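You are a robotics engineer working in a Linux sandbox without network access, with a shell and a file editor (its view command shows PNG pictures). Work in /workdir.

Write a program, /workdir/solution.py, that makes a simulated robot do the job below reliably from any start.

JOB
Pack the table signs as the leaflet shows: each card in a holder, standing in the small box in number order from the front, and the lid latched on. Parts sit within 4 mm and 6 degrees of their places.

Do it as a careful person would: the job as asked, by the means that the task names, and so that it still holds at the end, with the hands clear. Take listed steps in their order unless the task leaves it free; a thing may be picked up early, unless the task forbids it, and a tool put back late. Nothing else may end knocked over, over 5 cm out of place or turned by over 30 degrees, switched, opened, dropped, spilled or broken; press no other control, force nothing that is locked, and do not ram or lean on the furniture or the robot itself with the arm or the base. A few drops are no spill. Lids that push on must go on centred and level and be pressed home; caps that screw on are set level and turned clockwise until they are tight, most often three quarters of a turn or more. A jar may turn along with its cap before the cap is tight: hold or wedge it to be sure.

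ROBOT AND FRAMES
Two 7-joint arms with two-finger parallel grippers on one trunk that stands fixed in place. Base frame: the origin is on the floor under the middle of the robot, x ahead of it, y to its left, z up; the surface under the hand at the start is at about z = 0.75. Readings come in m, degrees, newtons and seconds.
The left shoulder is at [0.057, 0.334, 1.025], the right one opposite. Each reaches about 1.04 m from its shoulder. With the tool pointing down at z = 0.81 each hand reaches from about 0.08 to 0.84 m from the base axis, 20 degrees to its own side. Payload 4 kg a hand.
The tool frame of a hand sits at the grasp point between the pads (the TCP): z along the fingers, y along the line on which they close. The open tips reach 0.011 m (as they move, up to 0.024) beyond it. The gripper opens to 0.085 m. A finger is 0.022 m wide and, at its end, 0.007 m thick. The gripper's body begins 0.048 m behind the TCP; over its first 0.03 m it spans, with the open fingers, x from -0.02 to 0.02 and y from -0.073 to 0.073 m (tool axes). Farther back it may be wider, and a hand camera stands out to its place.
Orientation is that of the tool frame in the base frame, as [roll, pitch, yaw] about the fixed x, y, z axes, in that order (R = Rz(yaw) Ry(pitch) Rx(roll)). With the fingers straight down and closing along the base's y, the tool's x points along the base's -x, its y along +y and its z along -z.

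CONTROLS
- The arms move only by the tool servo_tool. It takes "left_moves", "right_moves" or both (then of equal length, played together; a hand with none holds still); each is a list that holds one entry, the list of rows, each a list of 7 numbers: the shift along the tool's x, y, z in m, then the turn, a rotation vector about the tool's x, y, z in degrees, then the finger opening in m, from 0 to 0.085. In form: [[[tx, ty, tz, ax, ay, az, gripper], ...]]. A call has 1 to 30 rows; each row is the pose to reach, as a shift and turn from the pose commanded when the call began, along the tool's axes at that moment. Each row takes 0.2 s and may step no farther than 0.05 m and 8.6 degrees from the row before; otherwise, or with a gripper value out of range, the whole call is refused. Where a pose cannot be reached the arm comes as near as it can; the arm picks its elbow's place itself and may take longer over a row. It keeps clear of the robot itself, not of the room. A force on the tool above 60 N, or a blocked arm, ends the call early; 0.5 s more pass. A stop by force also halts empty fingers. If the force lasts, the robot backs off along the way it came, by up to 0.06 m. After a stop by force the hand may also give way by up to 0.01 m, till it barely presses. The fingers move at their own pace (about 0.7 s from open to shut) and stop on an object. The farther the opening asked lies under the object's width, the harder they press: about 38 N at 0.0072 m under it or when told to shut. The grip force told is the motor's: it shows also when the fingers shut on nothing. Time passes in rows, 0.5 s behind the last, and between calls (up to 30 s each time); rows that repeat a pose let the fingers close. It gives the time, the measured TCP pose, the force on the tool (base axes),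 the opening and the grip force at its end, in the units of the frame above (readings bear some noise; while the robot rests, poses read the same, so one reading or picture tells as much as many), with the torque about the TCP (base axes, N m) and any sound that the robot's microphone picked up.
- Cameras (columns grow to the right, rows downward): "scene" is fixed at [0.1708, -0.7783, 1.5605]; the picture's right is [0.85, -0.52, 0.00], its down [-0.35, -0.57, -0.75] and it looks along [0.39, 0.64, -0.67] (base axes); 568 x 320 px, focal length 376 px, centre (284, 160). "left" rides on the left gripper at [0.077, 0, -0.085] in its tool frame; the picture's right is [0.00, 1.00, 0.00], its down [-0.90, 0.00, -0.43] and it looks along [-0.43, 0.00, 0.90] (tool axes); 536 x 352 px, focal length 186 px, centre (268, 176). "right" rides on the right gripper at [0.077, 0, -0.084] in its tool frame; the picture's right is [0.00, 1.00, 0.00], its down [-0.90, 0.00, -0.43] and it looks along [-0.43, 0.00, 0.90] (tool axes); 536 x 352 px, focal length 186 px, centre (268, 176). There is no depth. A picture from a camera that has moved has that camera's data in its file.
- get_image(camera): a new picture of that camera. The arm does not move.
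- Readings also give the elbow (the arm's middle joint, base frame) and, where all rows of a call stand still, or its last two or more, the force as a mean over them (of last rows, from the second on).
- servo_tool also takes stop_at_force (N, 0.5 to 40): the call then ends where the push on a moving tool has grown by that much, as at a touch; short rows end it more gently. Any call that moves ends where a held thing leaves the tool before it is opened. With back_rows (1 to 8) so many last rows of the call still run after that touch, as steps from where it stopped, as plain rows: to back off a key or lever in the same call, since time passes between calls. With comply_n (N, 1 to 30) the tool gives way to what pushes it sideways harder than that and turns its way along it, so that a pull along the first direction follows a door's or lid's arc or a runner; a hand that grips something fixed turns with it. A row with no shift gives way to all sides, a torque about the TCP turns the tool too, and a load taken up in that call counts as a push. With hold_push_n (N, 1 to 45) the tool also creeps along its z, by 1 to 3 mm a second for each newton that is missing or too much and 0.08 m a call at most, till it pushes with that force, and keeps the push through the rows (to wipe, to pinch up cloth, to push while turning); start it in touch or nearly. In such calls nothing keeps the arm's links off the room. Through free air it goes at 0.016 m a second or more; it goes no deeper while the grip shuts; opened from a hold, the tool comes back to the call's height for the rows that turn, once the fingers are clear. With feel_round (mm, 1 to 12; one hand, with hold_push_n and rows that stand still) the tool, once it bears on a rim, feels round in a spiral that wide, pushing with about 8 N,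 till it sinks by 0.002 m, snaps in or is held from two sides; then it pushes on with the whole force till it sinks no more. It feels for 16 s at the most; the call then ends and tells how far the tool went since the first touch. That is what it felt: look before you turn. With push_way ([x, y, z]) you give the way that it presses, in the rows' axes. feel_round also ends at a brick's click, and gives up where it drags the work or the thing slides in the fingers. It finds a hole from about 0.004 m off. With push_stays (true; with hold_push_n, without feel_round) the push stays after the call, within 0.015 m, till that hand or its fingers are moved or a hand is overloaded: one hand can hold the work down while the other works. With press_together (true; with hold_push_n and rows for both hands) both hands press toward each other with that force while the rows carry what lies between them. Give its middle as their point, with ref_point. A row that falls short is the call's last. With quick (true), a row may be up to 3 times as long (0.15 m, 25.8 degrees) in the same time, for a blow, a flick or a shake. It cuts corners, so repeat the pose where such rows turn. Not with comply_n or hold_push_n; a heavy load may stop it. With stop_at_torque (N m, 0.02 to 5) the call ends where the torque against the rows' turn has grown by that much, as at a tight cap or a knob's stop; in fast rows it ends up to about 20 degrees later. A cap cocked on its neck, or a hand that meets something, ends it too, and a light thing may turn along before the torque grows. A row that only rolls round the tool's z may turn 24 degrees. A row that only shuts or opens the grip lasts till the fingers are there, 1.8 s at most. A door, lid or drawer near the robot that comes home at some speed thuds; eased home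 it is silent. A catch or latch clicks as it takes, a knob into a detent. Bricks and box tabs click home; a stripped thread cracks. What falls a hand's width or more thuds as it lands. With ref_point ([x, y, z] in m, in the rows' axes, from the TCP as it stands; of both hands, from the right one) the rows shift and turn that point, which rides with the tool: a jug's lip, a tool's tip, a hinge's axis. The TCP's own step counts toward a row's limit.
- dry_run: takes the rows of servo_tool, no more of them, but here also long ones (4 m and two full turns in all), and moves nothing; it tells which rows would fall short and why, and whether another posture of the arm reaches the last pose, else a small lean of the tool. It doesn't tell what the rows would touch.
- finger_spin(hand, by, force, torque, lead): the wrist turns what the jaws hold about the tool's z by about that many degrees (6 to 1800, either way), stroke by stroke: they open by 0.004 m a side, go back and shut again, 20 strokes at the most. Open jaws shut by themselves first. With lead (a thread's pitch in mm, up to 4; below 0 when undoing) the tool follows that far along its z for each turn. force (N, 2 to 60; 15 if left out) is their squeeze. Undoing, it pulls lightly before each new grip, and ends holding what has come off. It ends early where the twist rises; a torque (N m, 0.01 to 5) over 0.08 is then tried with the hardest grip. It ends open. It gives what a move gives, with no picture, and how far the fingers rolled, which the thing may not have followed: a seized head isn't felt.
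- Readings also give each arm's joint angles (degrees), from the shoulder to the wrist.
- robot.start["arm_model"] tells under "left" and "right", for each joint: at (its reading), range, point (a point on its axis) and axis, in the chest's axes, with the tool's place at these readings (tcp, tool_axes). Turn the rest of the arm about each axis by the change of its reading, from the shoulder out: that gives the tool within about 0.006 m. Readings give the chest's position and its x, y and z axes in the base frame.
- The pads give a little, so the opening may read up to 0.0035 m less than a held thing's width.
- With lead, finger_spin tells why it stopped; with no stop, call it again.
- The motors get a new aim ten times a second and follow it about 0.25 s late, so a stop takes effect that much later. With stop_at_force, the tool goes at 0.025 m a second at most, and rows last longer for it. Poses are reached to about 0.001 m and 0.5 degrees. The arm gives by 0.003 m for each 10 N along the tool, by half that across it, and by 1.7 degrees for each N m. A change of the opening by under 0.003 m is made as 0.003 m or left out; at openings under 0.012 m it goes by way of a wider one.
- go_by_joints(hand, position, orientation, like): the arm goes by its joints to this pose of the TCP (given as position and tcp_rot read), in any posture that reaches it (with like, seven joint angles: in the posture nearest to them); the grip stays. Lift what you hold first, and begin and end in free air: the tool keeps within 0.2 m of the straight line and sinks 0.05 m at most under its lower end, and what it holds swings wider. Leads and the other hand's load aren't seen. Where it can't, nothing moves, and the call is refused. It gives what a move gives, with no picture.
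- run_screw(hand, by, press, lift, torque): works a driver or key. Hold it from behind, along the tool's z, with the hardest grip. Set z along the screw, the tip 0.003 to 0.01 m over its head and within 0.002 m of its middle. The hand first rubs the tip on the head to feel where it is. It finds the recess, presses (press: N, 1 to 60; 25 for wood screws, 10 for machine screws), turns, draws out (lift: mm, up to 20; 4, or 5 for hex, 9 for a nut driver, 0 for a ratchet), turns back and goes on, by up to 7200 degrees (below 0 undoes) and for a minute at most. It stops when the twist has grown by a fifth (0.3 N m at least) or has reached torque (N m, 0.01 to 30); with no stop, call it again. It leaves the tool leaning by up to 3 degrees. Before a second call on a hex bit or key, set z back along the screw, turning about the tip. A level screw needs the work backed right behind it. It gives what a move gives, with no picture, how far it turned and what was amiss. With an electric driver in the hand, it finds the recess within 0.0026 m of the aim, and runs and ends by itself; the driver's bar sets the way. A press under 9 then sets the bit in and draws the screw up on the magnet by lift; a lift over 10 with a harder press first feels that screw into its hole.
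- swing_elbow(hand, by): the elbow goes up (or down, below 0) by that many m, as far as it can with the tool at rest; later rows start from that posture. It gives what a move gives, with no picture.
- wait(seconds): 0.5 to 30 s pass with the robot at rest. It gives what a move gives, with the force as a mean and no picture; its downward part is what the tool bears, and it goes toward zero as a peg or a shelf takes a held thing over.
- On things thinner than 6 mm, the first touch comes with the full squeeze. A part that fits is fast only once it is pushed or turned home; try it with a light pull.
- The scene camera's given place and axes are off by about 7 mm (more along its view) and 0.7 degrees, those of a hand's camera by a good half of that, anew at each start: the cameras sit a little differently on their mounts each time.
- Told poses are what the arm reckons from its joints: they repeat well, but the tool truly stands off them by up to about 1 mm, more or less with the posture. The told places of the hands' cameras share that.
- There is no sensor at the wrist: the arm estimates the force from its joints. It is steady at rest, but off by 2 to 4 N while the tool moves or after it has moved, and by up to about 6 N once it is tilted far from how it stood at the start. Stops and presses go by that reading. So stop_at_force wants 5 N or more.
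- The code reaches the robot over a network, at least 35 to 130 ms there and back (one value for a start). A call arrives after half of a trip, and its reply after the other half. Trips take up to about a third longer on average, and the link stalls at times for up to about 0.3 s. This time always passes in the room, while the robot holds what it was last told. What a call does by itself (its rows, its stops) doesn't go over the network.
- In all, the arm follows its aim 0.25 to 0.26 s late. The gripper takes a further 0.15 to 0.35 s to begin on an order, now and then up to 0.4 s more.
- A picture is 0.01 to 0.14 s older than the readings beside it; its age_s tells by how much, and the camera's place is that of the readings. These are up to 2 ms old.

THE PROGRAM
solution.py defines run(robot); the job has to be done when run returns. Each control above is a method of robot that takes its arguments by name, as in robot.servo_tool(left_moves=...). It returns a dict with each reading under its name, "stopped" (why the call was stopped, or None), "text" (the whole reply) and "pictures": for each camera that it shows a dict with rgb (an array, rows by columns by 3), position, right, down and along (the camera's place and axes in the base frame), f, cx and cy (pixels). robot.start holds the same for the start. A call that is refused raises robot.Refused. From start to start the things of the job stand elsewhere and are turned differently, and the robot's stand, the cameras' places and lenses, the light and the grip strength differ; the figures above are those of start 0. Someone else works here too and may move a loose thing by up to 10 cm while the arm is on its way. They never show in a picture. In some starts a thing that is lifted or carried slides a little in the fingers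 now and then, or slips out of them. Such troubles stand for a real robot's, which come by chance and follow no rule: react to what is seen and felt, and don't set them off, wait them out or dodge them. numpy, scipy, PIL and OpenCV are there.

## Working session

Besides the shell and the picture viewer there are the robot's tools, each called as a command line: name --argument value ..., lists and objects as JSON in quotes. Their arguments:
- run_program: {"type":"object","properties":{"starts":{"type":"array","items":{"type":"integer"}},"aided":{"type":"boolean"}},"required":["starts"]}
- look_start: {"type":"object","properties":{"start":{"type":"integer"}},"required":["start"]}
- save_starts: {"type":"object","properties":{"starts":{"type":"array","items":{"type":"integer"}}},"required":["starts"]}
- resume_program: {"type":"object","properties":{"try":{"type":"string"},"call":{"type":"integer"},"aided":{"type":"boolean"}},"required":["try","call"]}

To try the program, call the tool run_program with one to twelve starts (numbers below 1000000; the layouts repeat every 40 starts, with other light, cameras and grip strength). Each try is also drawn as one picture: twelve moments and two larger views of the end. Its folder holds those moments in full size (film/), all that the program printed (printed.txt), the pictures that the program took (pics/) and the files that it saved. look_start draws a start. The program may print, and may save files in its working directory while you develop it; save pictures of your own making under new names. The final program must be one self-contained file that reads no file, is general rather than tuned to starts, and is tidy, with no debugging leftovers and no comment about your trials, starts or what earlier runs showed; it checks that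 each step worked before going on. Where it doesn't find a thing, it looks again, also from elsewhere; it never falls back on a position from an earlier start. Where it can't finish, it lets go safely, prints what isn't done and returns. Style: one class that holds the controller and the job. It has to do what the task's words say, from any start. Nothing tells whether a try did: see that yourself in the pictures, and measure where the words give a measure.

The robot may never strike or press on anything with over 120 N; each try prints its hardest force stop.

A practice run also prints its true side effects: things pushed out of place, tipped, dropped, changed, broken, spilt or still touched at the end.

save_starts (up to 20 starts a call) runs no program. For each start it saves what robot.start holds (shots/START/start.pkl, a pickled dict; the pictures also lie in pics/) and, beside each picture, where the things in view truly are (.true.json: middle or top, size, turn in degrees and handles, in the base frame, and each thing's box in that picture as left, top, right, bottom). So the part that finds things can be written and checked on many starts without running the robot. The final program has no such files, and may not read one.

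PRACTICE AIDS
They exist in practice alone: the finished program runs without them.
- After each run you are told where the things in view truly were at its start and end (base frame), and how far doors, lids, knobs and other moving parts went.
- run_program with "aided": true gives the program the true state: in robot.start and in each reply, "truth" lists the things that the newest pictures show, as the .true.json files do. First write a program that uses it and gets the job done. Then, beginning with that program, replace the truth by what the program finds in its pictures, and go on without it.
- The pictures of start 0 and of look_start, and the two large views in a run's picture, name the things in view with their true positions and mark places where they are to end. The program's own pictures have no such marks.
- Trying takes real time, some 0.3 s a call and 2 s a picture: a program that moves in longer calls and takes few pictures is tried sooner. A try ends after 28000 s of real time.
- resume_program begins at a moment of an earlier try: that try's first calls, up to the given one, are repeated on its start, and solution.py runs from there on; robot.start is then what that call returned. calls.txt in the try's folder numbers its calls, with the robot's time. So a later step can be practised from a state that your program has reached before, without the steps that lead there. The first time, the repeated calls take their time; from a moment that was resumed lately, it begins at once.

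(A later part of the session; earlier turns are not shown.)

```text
truly, at the end (base frame, m): small clear box middle [0.547, -0.188, 0.797], turned -103.0 degrees; lid with the black handle middle [0.547, -0.186, 0.85], turned -103.0 degrees; acrylic sign holder middle [0.527, -0.184, 0.785], turned -103.0 degrees; red table card middle [0.487, -0.173, 0.793], turned -103.0 degrees; acrylic sign holder middle [0.606, -0.202, 0.785], turned -103.0 degrees; yellow table card middle [0.527, -0.185, 0.793], turned -103.0 degrees; acrylic sign holder middle [0.487, -0.174, 0.785], turned -103.0 degrees; green table card middle [0.566, -0.193, 0.793], turned -103.0 degrees; acrylic sign holder middle [0.566, -0.193, 0.785], turned -103.0 degrees; blue table card middle [0.606, -0.202, 0.793], turned -103.0 degrees; brown kit box left front ear middle [0.467, 0.491, 0.751], turned to -0.0 degrees (shut 90.0, open 0.0); right latch of the small box middle [0.523, -0.293, 0.84], turned to 0.0 degrees (shut 0.0, open 158.0); brown kit box left side middle [0.467, 0.613, 0.751], turned to 0.0 degrees (shut 90.0, open 0.0); marker pack middle [0.515, 0.335, 0.759], turned -3.0 degrees; brown kit box middle [0.59, 0.613, 0.751], turned 0.0 degrees; brown kit box back wall middle [0.59, 0.737, 0.751], turned to -0.0 degrees (shut 90.0, open 0.0)
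truly, parts that move: right latch of the small box turns from 0 (shut) to 158 (open) degrees: 158 at the start, -0 to 158 on the way, 0 at the end; left latch of the small box turns from 0 (shut) to 158 (open) degrees: 158 at the start, -0 to 158 on the way, 0 at the end; brown kit box inner wall turns from 90 (shut) to 0 (open) degrees: -0 at the start, -0 to -0 on the way, -0 at the end; brown kit box wall top turns from 90 (shut) to 0 (open) degrees: -0 at the start, -0 to -0 on the way, -0 at the end; brown kit box left front ear turns from 90 (shut) to 0 (open) degrees: -0 at the start, -0 to -0 on the way, -0 at the end; brown kit box left side turns from 90 (shut) to 0 (open) degrees: 0 at the start, 0 to 0 on the way, 0 at the end; brown kit box front wall turns from 90 (shut) to 0 (open) degrees: -0 at the start, -0 to -0 on the way, -0 at the end; brown kit box back wall turns from 90 (shut) to 0 (open) degrees: -0 at the start, -0 to -0 on the way, -0 at the end
Trouble: something is in the way of the right hand.
The signs are packed and latched in.

start 209: the program ran to its end; ended at 472 s after 272 calls; force stops 0; side effects: none; picture: runs/124_start209/film.png
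truly, at the start (base frame, m): small clear box middle [0.571, -0.218, 0.797], turned -82.0 degrees; lid with the black handle middle [0.566, -0.489, 0.769], turned -72.0 degrees; acrylic sign holder middle [0.463, 0.025, 0.781], turned -84.0 degrees; red table card middle [0.685, 0.228, 0.791], turned -15.0 degrees; acrylic sign holder middle [0.541, 0.034, 0.781], turned -103.0 degrees; yellow table card middle [0.669, 0.17, 0.791], turned -15.0 degrees; acrylic sign holder middle [0.622, 0.016, 0.781], turned -95.0 degrees; green table card middle [0.693, 0.257, 0.791], turned -15.0 degrees; acrylic sign holder middle [0.785, -0.019, 0.781], turned -82.0 degrees; blue table card middle [0.676, 0.195, 0.791], turned -15.0 degrees; right latch of the small box middle [0.586, -0.33, 0.81], turned to 158.0 degrees (shut 0.0, open 158.0); left latch of the small box middle [0.556, -0.105, 0.81], turned to 158.0 degrees (shut 0.0, open 158.0); brown kit box left front ear middle [0.467, 0.491, 0.751], turned to -0.0 degrees (shut 90.0, open 0.0); brown kit box left side middle [0.467, 0.613, 0.751], turned to 0.0 degrees (shut 90.0, open 0.0); brown kit box left back ear middle [0.467, 0.736, 0.751], turned to 0.0 degrees (shut 90.0, open 0.0)
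truly, at the end (base frame, m): small clear box middle [0.57, -0.219, 0.797], turned -83.0 degrees; lid with the black handle middle [0.569, -0.22, 0.85], turned -83.0 degrees; acrylic sign holder middle [0.551, -0.222, 0.785], turned -83.0 degrees; red table card middle [0.509, -0.229, 0.793], turned -83.0 degrees; acrylic sign holder middle [0.631, -0.212, 0.785], turned -82.0 degrees; yellow table card middle [0.55, -0.223, 0.793], turned -83.0 degrees; acrylic sign holder middle [0.509, -0.228, 0.785], turned -83.0 degrees; green table card middle [0.591, -0.218, 0.793], turned -83.0 degrees; acrylic sign holder middle [0.591, -0.217, 0.785], turned -83.0 degrees; blue table card middle [0.63, -0.212, 0.793], turned -82.0 degrees; brown kit box left front ear middle [0.467, 0.491, 0.751], turned to -0.0 degrees (shut 90.0, open 0.0); right latch of the small box middle [0.584, -0.325, 0.84], turned to 0.0 degrees (shut 0.0, open 158.0); brown kit box left side middle [0.467, 0.613, 0.751], turned to 0.0 degrees (shut 90.0, open 0.0); brown kit box front wall middle [0.59, 0.49, 0.751], turned to -0.0 degrees (shut 90.0, open 0.0); brown kit box wall top middle [0.59, 0.46, 0.751], turned to -0.0 degrees (shut 90.0, open 0.0); marker pack middle [0.515, 0.335, 0.759], turned -3.0 degrees
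truly, parts that move: right latch of the small box turns from 0 (shut) to 158 (open) degrees: 158 at the start, -0 to 158 on the way, 0 at the end; left latch of the small box turns from 0 (shut) to 158 (open) degrees: 158 at the start, -0 to 158 on the way, 0 at the end; brown kit box left front ear turns from 90 (shut) to 0 (open) degrees: -0 at the start, -0 to -0 on the way, -0 at the end; brown kit box left side turns from 90 (shut) to 0 (open) degrees: 0 at the start, 0 to 0 on the way, 0 at the end; brown kit box left back ear turns from 90 (shut) to 0 (open) degrees: 0 at the start, 0 to 0 on the way, 0 at the end; brown kit box front wall turns from 90 (shut) to 0 (open) degrees: -0 at the start, -0 to -0 on the way, -0 at the end; brown kit box wall top turns from 90 (shut) to 0 (open) degrees: -0 at the start, -0 to -0 on the way, -0 at the end; brown kit box inner wall turns from 90 (shut) to 0 (open) degrees: -0 at the start, -0 to -0 on the way, -0 at the end
The signs are packed and latched in.

start 210: the program ran to its end; ended at 660 s after 357 calls; force stops 0; side effects: none; picture: runs/124_start210/film.png
truly, at the start (base frame, m): small clear box middle [0.637, -0.207, 0.797], turned -96.0 degrees; lid with the black handle middle [0.617, -0.466, 0.769], turned 91.0 degrees; acrylic sign holder middle [0.495, 0.044, 0.781], turned -87.0 degrees; red table card middle [0.589, 0.211, 0.791], turned 3.0 degrees; acrylic sign holder middle [0.59, 0.024, 0.781], turned -88.0 degrees; yellow table card middle [0.592, 0.151, 0.791], turned 3.0 degrees; acrylic sign holder middle [0.676, 0.04, 0.781], turned -83.0 degrees; green table card middle [0.588, 0.241, 0.791], turned 3.0 degrees; acrylic sign holder middle [0.784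, 0.066, 0.781], turned -104.0 degrees; blue table card middle [0.591, 0.178, 0.791], turned 3.0 degrees; right latch of the small box middle [0.625, -0.32, 0.81], turned to 158.0 degrees (shut 0.0, open 158.0); card rack middle [0.59, 0.195, 0.76], turned 3.0 degrees; marker pack middle [0.565, 0.335, 0.759], turned -3.0 degrees; left latch of the small box middle [0.65, -0.094, 0.81], turned to 158.0 degrees (shut 0.0, open 158.0); red timer middle [0.715, 0.335, 0.759], turned -95.0 degrees; brown kit box inner wall middle [0.64, 0.431, 0.751], turned to -0.0 degrees (shut 90.0, open 0.0)
truly, at the end (base frame, m): small clear box middle [0.637, -0.206, 0.797], turned -96.0 degrees; lid with the black handle middle [0.637, -0.206, 0.85], turned 84.0 degrees; acrylic sign holder middle [0.617, -0.204, 0.785], turned -97.0 degrees; red table card middle [0.576, -0.199, 0.793], turned -97.0 degrees; acrylic sign holder middle [0.698, -0.212, 0.785], turned -96.0 degrees; yellow table card middle [0.617, -0.203, 0.793], turned -97.0 degrees; acrylic sign holder middle [0.576, -0.199, 0.785], turned -97.0 degrees; green table card middle [0.658, -0.207, 0.793], turned -97.0 degrees; acrylic sign holder middle [0.658, -0.207, 0.785], turned -96.0 degrees; blue table card middle [0.698, -0.212, 0.793], turned -97.0 degrees; right latch of the small box middle [0.626, -0.313, 0.84], turned to -0.0 degrees (shut 0.0, open 158.0); table sign leaflet middle [0.858, -0.39, 0.895], turned -90.0 degrees
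truly, parts that move: right latch of the small box turns from 0 (shut) to 158 (open) degrees: 158 at the start, -0 to 158 on the way, -0 at the end; left latch of the small box turns from 0 (shut) to 158 (open) degrees: 158 at the start, -0 to 158 on the way, -0 at the end; brown kit box inner wall turns from 90 (shut) to 0 (open) degrees: -0 at the start, -0 to -0 on the way, -0 at the end; brown kit box wall top turns from 90 (shut) to 0 (open) degrees: -0 at the start, -0 to -0 on the way, -0 at the end; brown kit box left front ear turns from 90 (shut) to 0 (open) degrees: -0 at the start, -0 to -0 on the way, -0 at the end; brown kit box left side turns from 90 (shut) to 0 (open) degrees: 0 at the start, 0 to 0 on the way, 0 at the end; brown kit box front wall turns from 90 (shut) to 0 (open) degrees: -0 at the start, -0 to -0 on the way, -0 at the end; brown kit box right front ear turns from 90 (shut) to 0 (open) degrees: -0 at the start, -0 to -0 on the way, -0 at the end
Trouble: the holder has been moved.
The signs are packed and latched in.

start 211: the program ran to its end; ended at 553 s after 270 calls; force stops 0; side effects: none; picture: runs/124_start211/film.png
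truly, at the start (base frame, m): small clear box middle [0.671, -0.1, 0.797], turned -82.0 degrees; lid with the black handle middle [0.686, -0.395, 0.769], turned 18.0 degrees; acrylic sign holder middle [0.543, 0.168, 0.781], turned -93.0 degrees; red table card middle [0.657, 0.337, 0.791], turned 6.0 degrees; acrylic sign holder middle [0.641, 0.119, 0.781], turned -102.0 degrees; yellow table card middle [0.663, 0.278, 0.791], turned 6.0 degrees; acrylic sign holder middle [0.715, 0.162, 0.781], turned -87.0 degrees; green table card middle [0.654, 0.367, 0.791], turned 6.0 degrees; acrylic sign holder middle [0.899, 0.064, 0.781], turned -61.0 degrees; blue table card middle [0.66, 0.304, 0.791], turned 6.0 degrees; left latch of the small box middle [0.655, 0.012, 0.81], turned to 158.0 degrees (shut 0.0, open 158.0); right latch of the small box middle [0.687, -0.212, 0.81], turned to 158.0 degrees (shut 0.0, open 158.0); card rack middle [0.659, 0.32, 0.76], turned 6.0 degrees; marker pack middle [0.615, 0.435, 0.759], turned -3.0 degrees
truly, at the end (base frame, m): small clear box middle [0.671, -0.1, 0.797], turned -82.0 degrees; lid with the black handle middle [0.686, -0.395, 0.769], turned 18.0 degrees; acrylic sign holder middle [0.65, -0.102, 0.785], turned -82.0 degrees; red table card middle [0.657, 0.337, 0.791], turned 6.0 degrees; acrylic sign holder middle [0.732, -0.092, 0.785], turned -82.0 degrees; yellow table card middle [0.663, 0.278, 0.791], turned 6.0 degrees; acrylic sign holder middle [0.61, -0.109, 0.785], turned -82.0 degrees; green table card middle [0.654, 0.367, 0.791], turned 6.0 degrees; acrylic sign holder middle [0.899, 0.064, 0.781], turned -61.0 degrees; blue table card middle [0.66, 0.304, 0.791], turned 6.0 degrees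; brown kit box left front ear middle [0.567, 0.591, 0.751], turned to -0.0 degrees (shut 90.0, open 0.0); marker pack middle [0.615, 0.435, 0.759], turned -3.0 degrees; brown kit box inner wall middle [0.69, 0.531, 0.751], turned to -0.0 degrees (shut 90.0, open 0.0); brown kit box left side middle [0.567, 0.713, 0.751], turned to 0.0 degrees (shut 90.0, open 0.0); brown kit box wall top middle [0.69, 0.56, 0.751], turned to -0.0 degrees (shut 90.0, open 0.0); brown kit box front wall middle [0.69, 0.59, 0.751], turned to -0.0 degrees (shut 90.0, open 0.0)
truly, parts that move: left latch of the small box turns from 0 (shut) to 158 (open) degrees: 158 at the start, 157.9 to 158 on the way, 157.9 at the end; right latch of the small box turns from 0 (shut) to 158 (open) degrees: 158 at the start, 157.9 to 158 on the way, 157.9 at the end; brown kit box inner wall turns from 90 (shut) to 0 (open) degrees: -0 at the start, -0 to -0 on the way, -0 at the end; brown kit box left front ear turns from 90 (shut) to 0 (open) degrees: -0 at the start, -0 to -0 on the way, -0 at the end; brown kit box left side turns from 90 (shut) to 0 (open) degrees: 0 at the start, 0 to 0 on the way, 0 at the end; brown kit box wall top turns from 90 (shut) to 0 (open) degrees: -0 at the start, -0 to -0 on the way, -0 at the end; brown kit box front wall turns from 90 (shut) to 0 (open) degrees: -0 at the start, -0 to -0 on the way, -0 at the end
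Trouble: the holder has been moved.
Trouble: the holder has been moved.
Trouble: the holder has been moved.
Trouble: the holder has been moved.
Trouble: the holder has been moved.
Trouble: the holder has been moved.
Trouble: the holder has been moved.
Trouble: the holder has been moved.
Trouble: the holder has been moved.
Trouble: the holder has been moved.
Not done: the holder for the green card is not in its bay, nor what comes after that.

start 212: the program ran to its end; ended at 529 s after 296 calls; force stops 0; side effects: none; picture: runs/124_start212/film.png
truly, at the start (base frame, m): small clear box middle [0.601, -0.08, 0.797], turned -88.0 degrees; lid with the black handle middle [0.623, -0.382, 0.769], turned 168.0 degrees; acrylic sign holder middle [0.515, 0.155, 0.781], turned -100.0 degrees; red table card middle [0.564, 0.339, 0.791], turned -5.0 degrees; acrylic sign holder middle [0.586, 0.142, 0.781], turned -94.0 degrees; yellow table card middle [0.558, 0.28, 0.791], turned -5.0 degrees; acrylic sign holder middle [0.658, 0.127, 0.781], turned -80.0 degrees; green table card middle [0.567, 0.369, 0.791], turned -5.0 degrees; acrylic sign holder middle [0.851, 0.093, 0.781], turned -120.0 degrees; blue table card middle [0.561, 0.306, 0.791], turned -5.0 degrees; right latch of the small box middle [0.605, -0.194, 0.81], turned to 158.0 degrees (shut 0.0, open 158.0); left latch of the small box middle [0.596, 0.033, 0.81], turned to 158.0 degrees (shut 0.0, open 158.0); card rack middle [0.562, 0.323, 0.76], turned -5.0 degrees; marker pack middle [0.565, 0.435, 0.759], turned -3.0 degrees
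truly, at the end (base frame, m): small clear box middle [0.601, -0.08, 0.797], turned -87.0 degrees; lid with the black handle middle [0.601, -0.08, 0.85], turned -87.0 degrees; acrylic sign holder middle [0.58, -0.081, 0.785], turned -88.0 degrees; red table card middle [0.539, -0.083, 0.793], turned -87.0 degrees; acrylic sign holder middle [0.663, -0.078, 0.785], turned -88.0 degrees; yellow table card middle [0.579, -0.082, 0.793], turned -88.0 degrees; acrylic sign holder middle [0.539, -0.083, 0.785], turned -87.0 degrees; green table card middle [0.62, -0.078, 0.793], turned -87.0 degrees; acrylic sign holder middle [0.621, -0.078, 0.785], turned -87.0 degrees; blue table card middle [0.662, -0.077, 0.793], turned -88.0 degrees; marker pack middle [0.565, 0.435, 0.759], turned -3.0 degrees; brown kit box left front ear middle [0.517, 0.591, 0.751], turned to -0.0 degrees (shut 90.0, open 0.0); card rack middle [0.563, 0.328, 0.76], turned -5.0 degrees; brown kit box inner wall middle [0.64, 0.531, 0.751], turned to -0.0 degrees (shut 90.0, open 0.0); brown kit box wall top middle [0.64, 0.56, 0.751], turned to -0.0 degrees (shut 90.0, open 0.0); brown kit box front wall middle [0.64, 0.59, 0.751], turned to -0.0 degrees (shut 90.0, open 0.0)
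truly, parts that move: right latch of the small box turns from 0 (shut) to 158 (open) degrees: 158 at the start, -0 to 158 on the way, 0 at the end; left latch of the small box turns from 0 (shut) to 158 (open) degrees: 158 at the start, -0 to 158 on the way, 0 at the end; brown kit box inner wall turns from 90 (shut) to 0 (open) degrees: -0 at the start, -0 to -0 on the way, -0 at the end; brown kit box left front ear turns from 90 (shut) to 0 (open) degrees: -0 at the start, -0 to -0 on the way, -0 at the end; brown kit box wall top turns from 90 (shut) to 0 (open) degrees: -0 at the start, -0 to -0 on the way, -0 at the end; brown kit box front wall turns from 90 (shut) to 0 (open) degrees: -0 at the start, -0 to -0 on the way, -0 at the end
Trouble: the right hand lost what it held.
The signs are packed and latched in.

start 213: the program ran to its end; ended at 505 s after 294 calls; force stops 0; side effects: none; picture: runs/124_start213/film.png
truly, at the start (base frame, m): small clear box middle [0.638, -0.224, 0.797], turned -98.0 degrees; lid with the black handle middle [0.594, -0.502, 0.769], turned 91.0 degrees; acrylic sign holder middle [0.493, 0.04, 0.781], turned -86.0 degrees; red table card middle [0.682, 0.215, 0.791], turned -5.0 degrees; acrylic sign holder middle [0.595, 0.003, 0.781], turned -93.0 degrees; yellow table card middle [0.677, 0.155, 0.791], turned -5.0 degrees; acrylic sign holder middle [0.678, -0.001, 0.781], turned -85.0 degrees; green table card middle [0.684, 0.245, 0.791], turned -5.0 degrees; acrylic sign holder middle [0.831, 0.019, 0.781], turned -61.0 degrees; blue table card middle [0.679, 0.182, 0.791], turned -5.0 degrees; right latch of the small box middle [0.621, -0.336, 0.81], turned to 158.0 degrees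 (shut 0.0, open 158.0); left latch of the small box middle [0.654, -0.112, 0.81], turned to 158.0 degrees (shut 0.0, open 158.0); marker pack middle [0.565, 0.335, 0.759], turned -3.0 degrees; card rack middle [0.68, 0.198, 0.76], turned -5.0 degrees; table sign leaflet middle [0.855, -0.4, 0.895], turned -89.0 degrees
truly, at the end (base frame, m): small clear box middle [0.637, -0.226, 0.797], turned -98.0 degrees; lid with the black handle middle [0.638, -0.226, 0.85], turned 82.0 degrees; acrylic sign holder middle [0.616, -0.221, 0.785], turned -98.0 degrees; red table card middle [0.577, -0.217, 0.793], turned -98.0 degrees; acrylic sign holder middle [0.698, -0.234, 0.785], turned -99.0 degrees; yellow table card middle [0.616, -0.221, 0.793], turned -98.0 degrees; acrylic sign holder middle [0.576, -0.216, 0.785], turned -98.0 degrees; green table card middle [0.657, -0.227, 0.793], turned -98.0 degrees; acrylic sign holder middle [0.657, -0.227, 0.785], turned -98.0 degrees; blue table card middle [0.698, -0.234, 0.793], turned -99.0 degrees; right latch of the small box middle [0.622, -0.332, 0.84], turned to 0.0 degrees (shut 0.0, open 158.0); marker pack middle [0.565, 0.335, 0.759], turned -3.0 degrees; brown kit box front wall middle [0.64, 0.49, 0.751], turned to -0.0 degrees (shut 90.0, open 0.0); brown kit box wall top middle [0.64, 0.46, 0.751], turned to -0.0 degrees (shut 90.0, open 0.0); brown kit box inner wall middle [0.64, 0.431, 0.751], turned to -0.0 degrees (shut 90.0, open 0.0); brown kit box middle [0.64, 0.613, 0.751], turned 0.0 degrees
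truly, parts that move: right latch of the small box turns from 0 (shut) to 158 (open) degrees: 158 at the start, -0 to 158 on the way, 0 at the end; left latch of the small box turns from 0 (shut) to 158 (open) degrees: 158 at the start, -0 to 158 on the way, 0 at the end; brown kit box inner wall turns from 90 (shut) to 0 (open) degrees: -0 at the start, -0 to -0 on the way, -0 at the end; brown kit box wall top turns from 90 (shut) to 0 (open) degrees: -0 at the start, -0 to -0 on the way, -0 at the end; brown kit box left front ear turns from 90 (shut) to 0 (open) degrees: -0 at the start, -0 to -0 on the way, -0 at the end; brown kit box front wall turns from 90 (shut) to 0 (open) degrees: -0 at the start, -0 to -0 on the way, -0 at the end; brown kit box left side turns from 90 (shut) to 0 (open) degrees: 0 at the start, 0 to 0 on the way, 0 at the end; brown kit box back wall turns from 90 (shut) to 0 (open) degrees: -0 at the start, -0 to -0 on the way, -0 at the end
The signs are packed and latched in.

start 214: the program ran to its end; ended at 1493 s after 409 calls; force stops 0; side effects: none; picture: runs/124_start214/film.png
truly, at the start (base frame, m): small clear box middle [0.681, -0.114, 0.797], turned -87.0 degrees; lid with the black handle middle [0.662, -0.43, 0.769], turned -95.0 degrees; acrylic sign holder middle [0.543, 0.151, 0.781], turned -89.0 degrees; red table card middle [0.677, 0.314, 0.791], turned -3.0 degrees; acrylic sign holder middle [0.636, 0.097, 0.781], turned -92.0 degrees; yellow table card middle [0.674, 0.254, 0.791], turned -3.0 degrees; acrylic sign holder middle [0.705, 0.134, 0.781], turned -94.0 degrees; green table card middle [0.678, 0.344, 0.791], turned -3.0 degrees; acrylic sign holder middle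 [0.885, 0.09, 0.781], turned -64.0 degrees; blue table card middle [0.675, 0.28, 0.791], turned -3.0 degrees; card rack middle [0.676, 0.297, 0.76], turned -3.0 degrees; marker pack middle [0.615, 0.435, 0.759], turned -3.0 degrees; left latch of the small box middle [0.675, -0.001, 0.81], turned to 158.0 degrees (shut 0.0, open 158.0); right latch of the small box middle [0.687, -0.228, 0.81], turned to 158.0 degrees (shut 0.0, open 158.0); red timer middle [0.765, 0.435, 0.759], turned -95.0 degrees
truly, at the end (base frame, m): small clear box middle [0.681, -0.114, 0.797], turned -87.0 degrees; lid with the black handle middle [0.662, -0.43, 0.769], turned -95.0 degrees; acrylic sign holder middle [0.619, -0.117, 0.785], turned -87.0 degrees; red table card middle [0.677, 0.314, 0.791], turned -3.0 degrees; acrylic sign holder middle [0.743, -0.111, 0.785], turned -87.0 degrees; yellow table card middle [0.674, 0.254, 0.791], turned -3.0 degrees; acrylic sign holder middle [0.156, -0.139, 0.077], turned 41.0 degrees; green table card middle [0.678, 0.344, 0.791], turned -3.0 degrees; acrylic sign holder middle [0.662, -0.115, 0.785], turned -87.0 degrees; blue table card middle [0.675, 0.28, 0.791], turned -3.0 degrees; brown kit box left front ear middle [0.567, 0.591, 0.751], turned to -0.0 degrees (shut 90.0, open 0.0); marker pack middle [0.615, 0.435, 0.759], turned -3.0 degrees; brown kit box inner wall middle [0.69, 0.531, 0.751], turned to -0.0 degrees (shut 90.0, open 0.0); brown kit box left side middle [0.567, 0.713, 0.751], turned to 0.0 degrees (shut 90.0, open 0.0); brown kit box wall top middle [0.69, 0.56, 0.751], turned to -0.0 degrees (shut 90.0, open 0.0); brown kit box front wall middle [0.69, 0.59, 0.751], turned to -0.0 degrees (shut 90.0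, open 0.0)
truly, parts that move: left latch of the small box turns from 0 (shut) to 158 (open) degrees: 158 at the start, 157.9 to 158 on the way, 157.9 at the end; right latch of the small box turns from 0 (shut) to 158 (open) degrees: 158 at the start, 157.9 to 158 on the way, 157.9 at the end; brown kit box inner wall turns from 90 (shut) to 0 (open) degrees: -0 at the start, -0 to -0 on the way, -0 at the end; brown kit box left front ear turns from 90 (shut) to 0 (open) degrees: -0 at the start, -0 to -0 on the way, -0 at the end; brown kit box left side turns from 90 (shut) to 0 (open) degrees: 0 at the start, 0 to 0 on the way, 0 at the end; brown kit box wall top turns from 90 (shut) to 0 (open) degrees: -0 at the start, -0 to -0 on the way, -0 at the end; brown kit box front wall turns from 90 (shut) to 0 (open) degrees: -0 at the start, -0 to -0 on the way, -0 at the end
Trouble: the right hand lost what it held.
Trouble: no holder is to be seen that a hand can get at.
Trouble: no holder is to be seen that a hand can get at.
Trouble: the holder is not where it was seen.
Trouble: no holder is to be seen that a hand can get at.
Trouble: no holder is to be seen that a hand can get at.
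Trouble: no holder is to be seen that a hand can get at.
Trouble: no holder is to be seen that a hand can get at.
Trouble: no holder is to be seen that a hand can get at.
Trouble: no holder is to be seen that a hand can get at.
Trouble: no holder is to be seen that a hand can get at.
Not done: the holder for the green card is not in its bay, nor what comes after that.

start 215: the program ran to its end; ended at 540 s after 302 calls; force stops 0; side effects: none; picture: runs/124_start215/film.png
truly, at the start (base frame, m): small clear box middle [0.643, -0.09, 0.797], turned -95.0 degrees; lid with the black handle middle [0.627, -0.37, 0.769], turned -77.0 degrees; acrylic sign holder middle [0.512, 0.156, 0.781], turned -77.0 degrees; red table card middle [0.563, 0.342, 0.791], turned -4.0 degrees; acrylic sign holder middle [0.598, 0.163, 0.781], turned -92.0 degrees; yellow table card middle [0.559, 0.282, 0.791], turned -4.0 degrees; acrylic sign holder middle [0.679, 0.163, 0.781], turned -95.0 degrees; green table card middle [0.565, 0.372, 0.791], turned -4.0 degrees; acrylic sign holder middle [0.83, 0.089, 0.781], turned -105.0 degrees; blue table card middle [0.56, 0.308, 0.791], turned -4.0 degrees; card rack middle [0.561, 0.325, 0.76], turned -4.0 degrees; right latch of the small box middle [0.634, -0.203, 0.81], turned to 158.0 degrees (shut 0.0, open 158.0); marker pack middle [0.565, 0.435, 0.759], turned -3.0 degrees; left latch of the small box middle [0.652, 0.023, 0.81], turned to 158.0 degrees (shut 0.0, open 158.0); red timer middle [0.715, 0.435, 0.759], turned -95.0 degrees; brown kit box inner wall middle [0.64, 0.531, 0.751], turned to -0.0 degrees (shut 90.0, open 0.0)
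truly, at the end (base frame, m): small clear box middle [0.643, -0.09, 0.797], turned -94.0 degrees; lid with the black handle middle [0.644, -0.09, 0.85], turned -94.0 degrees; acrylic sign holder middle [0.623, -0.088, 0.785], turned -95.0 degrees; red table card middle [0.582, -0.085, 0.793], turned -94.0 degrees; acrylic sign holder middle [0.704, -0.095, 0.785], turned -95.0 degrees; yellow table card middle [0.622, -0.088, 0.793], turned -95.0 degrees; acrylic sign holder middle [0.582, -0.085, 0.785], turned -94.0 degrees; green table card middle [0.663, -0.089, 0.793], turned -94.0 degrees; acrylic sign holder middle [0.663, -0.09, 0.785], turned -94.0 degrees; blue table card middle [0.704, -0.095, 0.793], turned -95.0 degrees; marker pack middle [0.565, 0.435, 0.759], turned -3.0 degrees; brown kit box left front ear middle [0.517, 0.591, 0.751], turned to -0.0 degrees (shut 90.0, open 0.0); card rack middle [0.562, 0.332, 0.76], turned -4.0 degrees; brown kit box inner wall middle [0.64, 0.531, 0.751], turned to -0.0 degrees (shut 90.0, open 0.0); brown kit box wall top middle [0.64, 0.56, 0.751], turned to -0.0 degrees (shut 90.0, open 0.0); brown kit box front wall middle [0.64, 0.59, 0.751], turned to -0.0 degrees (shut 90.0, open 0.0)
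truly, parts that move: right latch of the small box turns from 0 (shut) to 158 (open) degrees: 158 at the start, -0 to 158 on the way, -0 at the end; left latch of the small box turns from 0 (shut) to 158 (open) degrees: 158 at the start, -0 to 158 on the way, 0 at the end; brown kit box inner wall turns from 90 (shut) to 0 (open) degrees: -0 at the start, -0 to -0 on the way, -0 at the end; brown kit box left front ear turns from 90 (shut) to 0 (open) degrees: -0 at the start, -0 to -0 on the way, -0 at the end; brown kit box wall top turns from 90 (shut) to 0 (open) degrees: -0 at the start, -0 to -0 on the way, -0 at the end; brown kit box front wall turns from 90 (shut) to 0 (open) degrees: -0 at the start, -0 to -0 on the way, -0 at the end; brown kit box left side turns from 90 (shut) to 0 (open) degrees: 0 at the start, 0 to 0 on the way, 0 at the end
The green card met the edge of its holder.
The signs are packed and latched in.

start 216: the program ran to its end; ended at 758 s after 371 calls; force stops 0; side effects: none; picture: runs/124_start216/film.png
truly, at the start (base frame, m): small clear box middle [0.682, -0.271, 0.797], turned -93.0 degrees; lid with the black handle middle [0.68, -0.542, 0.769], turned -178.0 degrees; acrylic sign holder middle [0.541, 0.022, 0.781], turned -92.0 degrees; red table card middle [0.697, 0.173, 0.791], turned -21.0 degrees; acrylic sign holder middle [0.627, -0.025, 0.781], turned 74.0 degrees; yellow table card middle [0.676, 0.117, 0.791], turned -21.0 degrees; acrylic sign holder middle [0.716, -0.043, 0.781], turned -100.0 degrees; green table card middle [0.707, 0.201, 0.791], turned -21.0 degrees; acrylic sign holder middle [0.892, -0.027, 0.781], turned -106.0 degrees; blue table card middle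 [0.685, 0.141, 0.791], turned -21.0 degrees; right latch of the small box middle [0.675, -0.384, 0.81], turned to 158.0 degrees (shut 0.0, open 158.0); left latch of the small box middle [0.689, -0.158, 0.81], turned to 158.0 degrees (shut 0.0, open 158.0); marker pack middle [0.615, 0.285, 0.759], turned -3.0 degrees; card rack middle [0.691, 0.157, 0.76], turned -21.0 degrees
truly, at the end (base frame, m): small clear box middle [0.616, -0.271, 0.797], turned -93.0 degrees; lid with the black handle middle [0.616, -0.269, 0.85], turned -93.0 degrees; acrylic sign holder middle [0.595, -0.271, 0.785], turned -93.0 degrees; red table card middle [0.555, -0.268, 0.793], turned -93.0 degrees; acrylic sign holder middle [0.677, -0.275, 0.785], turned 87.0 degrees; yellow table card middle [0.595, -0.272, 0.793], turned -93.0 degrees; acrylic sign holder middle [0.555, -0.267, 0.785], turned -93.0 degrees; green table card middle [0.636, -0.272, 0.793], turned -93.0 degrees; acrylic sign holder middle [0.636, -0.271, 0.785], turned -93.0 degrees; blue table card middle [0.676, -0.275, 0.793], turned -93.0 degrees; right latch of the small box middle [0.61, -0.378, 0.84], turned to 0.0 degrees (shut 0.0, open 158.0); brown kit box left front ear middle [0.567, 0.441, 0.751], turned to -0.0 degrees (shut 90.0, open 0.0); brown kit box left side middle [0.567, 0.563, 0.751], turned to 0.0 degrees (shut 90.0, open 0.0); brown kit box left back ear middle [0.567, 0.686, 0.751], turned to 0.0 degrees (shut 90.0, open 0.0); brown kit box front wall middle [0.69, 0.44, 0.751], turned to -0.0 degrees (shut 90.0, open 0.0); brown kit box middle [0.69, 0.563, 0.751], turned 0.0 degrees
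truly, parts that move: right latch of the small box turns from 0 (shut) to 158 (open) degrees: 158 at the start, -0 to 158 on the way, 0 at the end; left latch of the small box turns from 0 (shut) to 158 (open) degrees: 158 at the start, -0 to 158 on the way, -0 at the end; brown kit box left front ear turns from 90 (shut) to 0 (open) degrees: -0 at the start, -0 to -0 on the way, -0 at the end; brown kit box inner wall turns from 90 (shut) to 0 (open) degrees: -0 at the start, -0 to -0 on the way, -0 at the end; brown kit box wall top turns from 90 (shut) to 0 (open) degrees: -0 at the start, -0 to -0 on the way, -0 at the end; brown kit box front wall turns from 90 (shut) to 0 (open) degrees: -0 at the start, -0 to -0 on the way, -0 at the end; brown kit box left side turns from 90 (shut) to 0 (open) degrees: 0 at the start, 0 to 0 on the way, 0 at the end; brown kit box left back ear turns from 90 (shut) to 0 (open) degrees: 0 at the start, 0 to 0 on the way, 0 at the end
Trouble: the box is not where it was seen.
Trouble: the lid is not to be seen.
The signs are packed and latched in.
```

```bash
cd /workdir; sed -n 600,695p src/main.py; sed -n 750,892p src/main.py
```

```text
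        self.aim[hand] = self.pose(hand)
        return (self.carried(hand) - place)[2, 3] < height - 6

    # Looking

    def survey(self):
        """Looks over the whole table with both hands, from other places each time, and finds the things."""
        hands = sorted(SIDE, key=lambda hand: SIDE[hand] * self.aim[hand][1, 3])
        views = []
        for (x, y, z, heading, lean), hand in product(next(self.viewpoints), hands):
            self.travel(hand, shift(x, y * SIDE[hand], z) @ tool(heading * SIDE[hand], lean))
            views.append(self.look(hand))
        box, quality = best(search(views, BOX, shift(620, -150, TABLE), (250, 280), 45))
        if quality < 0.35:
            box, quality = best(search(views, SHUT_BOX, shift(620, -150, TABLE), (250, 280), 45) + [(box, quality)])
        if quality > 0.3:
            self.box = box
        require(self.box is not None, "the box is not to be seen")
        self.edge, quality = refine(views, EDGE, shift(450, 0, TABLE), (170, 0, 0, 0, 0, 3), "bright", samples=4000)
        require(quality > 0.4, "the table's edge is not to be seen")
        for colour in BAYS:
            card, quality = best(search(views, CARD_TOP, shift(620, 260, TABLE + 6), (270, 220), 50, colour))
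            if quality > (0.27 if self.overview else 0.15):  # at first all cards are in the rack
                self.cards[colour] = card
        self.overview = views
        self.holders = []
        if self.missing():
            self.find_holders()

    def missing(self):
        """How many holders are not accounted for."""
        return max(0, len(BAYS) - len(self.slots) - len(self.held) - len(self.holders))

    def unexplained(self, views):
        """The views without the edges of the box and of the holders that are known."""
        views = [without(view, np.r_[BOX, RIBS], [self.box]) for view in views]
        return [without(view, np.r_[HOLDER, HOLDER_SIDE], self.holders + self.seated()) for view in views]

    def add_holders(self, views, candidates):
        """Takes note of the best candidates (model, pose, least quality), one after the other."""
        def has_room(holder):
            gaps = [inv(other) @ holder @ (0, 0, 31, 1) for other in self.holders + self.seated()]
            return all(abs(x) > 130 or np.hypot(y, z - 31) > 22 for x, y, z, _ in gaps)

        while self.missing():
            rest = self.unexplained(views)
            margins = [(match(rest, model, pose) - least, pose) for model, pose, least in candidates if has_room(pose)]
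            margin, holder = max(margins, key=first, default=(0, None))
            if margin <= 0:
                break
            self.holders.append(holder)

    def find_holders(self):
        """Finds the holders that stand on the table, then those in the bays, and last any that have fallen."""
        fits = search(self.overview, HOLDER_OUTLINE, shift(700, 50, TABLE), (350, 400), 90, count=24)
        standing = [pose for pose, _ in fits if apart(pose, self.box) > 115]
        self.add_holders(self.overview, [(HOLDER_OUTLINE, pose, 0.42) for pose in standing])
        self.headroom = 45 * bool(self.missing())
        if self.missing() and not self.held:
            self.check_bays()
        if self.missing() and not self.held:
            views = self.overview + self.inspect("right")
            self.add_holders(views, [(HOLDER_OUTLINE, pose, 0.32) for pose in standing] + self.fallen_holders(views))
        self.headroom = 45 * bool(self.missing() or any(map(self.leans, self.holders)))

    def fallen_holders(self, views):
        views, side = self.unexplained(views), placed(HOLDER_SIDE, TOPPLED)
        leaning, lying = [], search(views, side, self.lane(), (250, 250), 180)
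        for middle, span in ((self.box @ shift(z=14), (80, 60, 11)), (self.lane() @ shift(z=5), (130, 130, 6))):
            leaning += search_askew(views, HOLDER_OUTLINE, middle, span, (55, 70, 35), 90)
            lying += search_askew(views, side, middle, span, (45, 75, 180))
        return ([(HOLDER_OUTLINE, pose, 0.36) for pose, _ in leaning]
                + [(HOLDER_SIDE, pose @ TOPPLED, 0.46) for pose, _ in lying])

    def leans(self, holder):
        """Whether a holder rests on something other than the table."""
        return (holder @ (0, 0, 31, 1))[2] > TABLE + 35 or apart(holder, self.box) < 115

    def find_box(self, views):
        self.box = locate(views, BOX, level(self.box, TABLE), 0.42, "box")

    def inspect(self, hand):
        """Two views into the box from above."""
        if (hand, self.headroom) not in self.inspection:
            self.park(OTHER[hand])
            rear, front = (self.box @ shift(x, y * SIDE[hand], 155 + self.headroom) @ tool(-90 * SIDE[hand], 22)
                           for x, y in ((35, 15), (-35, 35)))
            self.travel(hand, rear)
            views = [self.look(hand)]
            self.move(hand, front)
            views.append(self.look(hand))
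            self.inspection[hand, self.headroom] = views
        return self.inspection[hand, self.headroom]

    def seated(self):
        return [self.box @ slot for slot in self.slots.values()]

    # Holders

    def bay(self, colour):
        return self.box @ shift(BAYS[colour], 0, 4) @ turn("z", 90)

    def bay_entry(self, colour):
        """How a holder is held in its bay: in the outer bays it leans inward, so the hand clears the rim."""
        lean = -10 * np.sign(BAYS[colour]) * (abs(BAYS[colour]) > 41)
        return self.bay(colour) @ shift(z=18 * np.sin(np.radians(abs(lean)))) @ turn("x", lean)

    def reaches_bay(self, hand, colour, grip):
        entry = self.bay_entry(colour) @ grip
        return hand == "right" and grip[2, 2] < -0.9 and reaches(hand, entry, shift(z=100) @ entry)

    @staticmethod
    def holder_way(holder, grip, roll):
        """The tool round a holder's top, and the holder tipped by roll on its foot's edge to meet that tool."""
        top, edge = shift(z=62), shift(y=-18 * np.sign(roll))
        around = holder @ top @ turn("x", roll) @ shift(y=-roll / 5) @ inv(top) @ grip
        return around, holder @ edge @ turn("x", roll) @ inv(edge)

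    def plan_holder(self, holder, colour):
        """The hand, the holder's frame for it, the grip and the roll that take a holder with least ado."""
        blocks, plans = self.obstacles(), []
        for hand, roll, lean, along in product(SIDE, range(0, 37, 6), (0, 9, 18, 25), (0, -25, 25)):
            outward = holder[:2, 3] - (60, 330 * SIDE[hand])
            heading = np.degrees(np.arctan2(outward[1], outward[0])) - 25 * SIDE[hand]
            thing = facing(holder, np.clip(heading, -60, 60))
            roll *= np.sign(thing[:2, 1] @ outward)
            grip = pinch(41, lean, along)
            around, tipped = self.holder_way(thing, grip, roll)
            if reaches(hand, around, shift(z=15) @ tipped @ grip):
                room = clearance(gripper_balls(36), blocks, around, tipped @ grip)
                cost = abs(roll) + 0.1 * lean + 0.25 * abs(along) + max(0, 12 - room)
                if room > 3:
                    plans.append((cost + 20 * (not self.reaches_bay(hand, colour, grip)), hand, thing, grip, roll))
        return plans and min(plans, key=first)[1:]

    def take_holder(self, colour):
        """Takes the handiest holder: first one that leans on something, last one that lies flat."""
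        holders = sorted(self.holders, key=lambda holder: (
            not self.leans(holder), holder[2, 2] < 0.5, apart(holder, self.lane())))
        for holder in holders:
            self.holders = [other for other in holders if other is not holder]
            plan = holder[2, 2] > 0.999 and self.plan_holder(holder, colour)
            if plan:
                return self.lift_holder(*plan)
            grips, width, model = self.holder_grips(holder)
            for plan in self.plan_rescue(holder, grips, width):
                if self.free_spot(*plan[:2]) is not None:
                    aside = np.clip((self.lane() - holder)[1, 3], -35, 35) * (apart(holder, self.box) > 140)
                    self.rescue(holder, plan, width, model, aside)
                    return self.put_aside(plan[0])
        raise RuntimeError("no holder is to be seen that a hand can get at")

    @staticmethod
    def holder_grips(holder):
        """Grips with their costs, the width and the model: by the top if it leans, by the foot if it is on its side."""
        top, foot = [], []
        for end, lean, along in product((0, 180), range(0, 46, 15), range(-60, 61, 15)):
            cost, end = lean + abs(along) / 10, turn("z", end)
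            top += [(cost, end @ pinch(43, lean, along)), (cost + 10, end @ pinch(50, lean, along))]
            foot += [(cost, shift(0, 7, 2.5) @ turn("x", -90) @ end @ pinch(lean / 6, lean, along))]
        return (foot, 5, HOLDER_SIDE) if holder[2, 1] > holder[2, 2] else (top, 7.2, HOLDER_OUTLINE)

    def lift_holder(self, hand, guess, grip, roll):
        self.park(OTHER[hand])
        self.travel(hand, self.holder_way(guess, grip, roll)[0] @ shift(z=-70))
        holder = locate([self.look(hand)], HOLDER, guess, 0.4, "holder", fine=(3, 3, 0, 0, 0, 1.5))
        require(apart(holder, guess) < 12, "the holder has been moved")
        around, tipped = self.holder_way(holder, grip, roll)
        self.fingers(hand, 30 + abs(roll) / 4)
        self.approach(hand, around @ shift(z=-35), around)
        again, quality = refine([self.look(hand)], HOLDER, holder, (25, 6, 0, 0, 0, 3))
        require(quality > 0.4 and apart(again, holder) < 4, "the holder has been moved")
        if roll:
            self.move(hand, tipped @ grip, step=6)
        self.grasp(hand, tipped, 7.2)
        self.carry(hand, shift(z=15) @ tipped)
        self.glide(hand)

    def glide(self, hand):
        """Carries the held holder just over the table, away from its edge and toward a free spot."""
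        held, blocks = self.held[hand], self.obstacles()
        place = self.free_spot(hand, inv(held), retake=hand == "left")

        def free(pose):
            return min(clearance(HOLDER_BALLS, blocks, pose @ held), clearance(gripper_balls(8), blocks, pose)) > 4

        way = place is not None and list(takewhile(free, self.path(hand, [shift(z=18) @ place @ inv(held)], 15)))
        if way:
            self.move(hand, way[-1], step=30)

    def put_aside(self, hand):
        """Stands the held holder on the table, from where it can be taken anew."""
        place = self.free_spot(hand, inv(self.held[hand]))
        require(place is not None, "there is no room to put the holder down")
        if apart(self.carried(hand), place) > 40:
            self.travel(hand, shift(z=30) @ place @ inv(self.held[hand]))
        require(self.set_down(hand, place) < 28, "something lies where the holder was to stand")
        self.move(hand, shift(z=2) @ self.aim[hand])
        self.release(hand, self.gap(hand) + 8, 40)

    def enter_bay(self, hand, colour):
        """Lowers the held holder into its bay; False if this grip won't do for that."""
        grip = inv(self.held[hand])
        if not self.reaches_bay(hand, colour, grip):
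            return False
        self.travel(hand, shift(z=120) @ self.bay_entry(colour) @ grip)
        view = self.look(hand)
        self.find_box([view])
        _, in_place = refine([view], HOLDER, self.carried(hand), (1.5, 0.5, 1.5, 0, 1, 0))
        if in_place < 0.33 or not self.reaches_bay(hand, colour, grip):
            return False
        entry = self.bay_entry(colour)
        self.carry(hand, shift(z=115) @ entry)
        return self.seat(hand, entry)

    def fill_bay(self, colour):
        if not self.held and self.missing():
            self.survey()
        if not self.held:
            self.take_holder(colour)
        for hand in list(self.held):
            self.park(OTHER[hand])
            if self.enter_bay(hand, colour):
                self.release(hand, 16, 25)
            else:
                self.put_aside(hand)

    def check_bays(self):
        views = self.inspect("right")
        self.find_box(views)
        for colour in BAYS:
            holder, quality = refine(views, HOLDER, self.bay(colour), (4, 4, 0, 0, 0, 2.5))
            if quality > 0.27:
                along = offset(holder, self.bay(colour))[0]
                self.slots[colour] = inv(self.box) @ holder @ shift(-along if abs(along) > 2.8 else 0)

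    def bay_filled(self, colour):
        self.check_bays()
        return colour in self.slots
```

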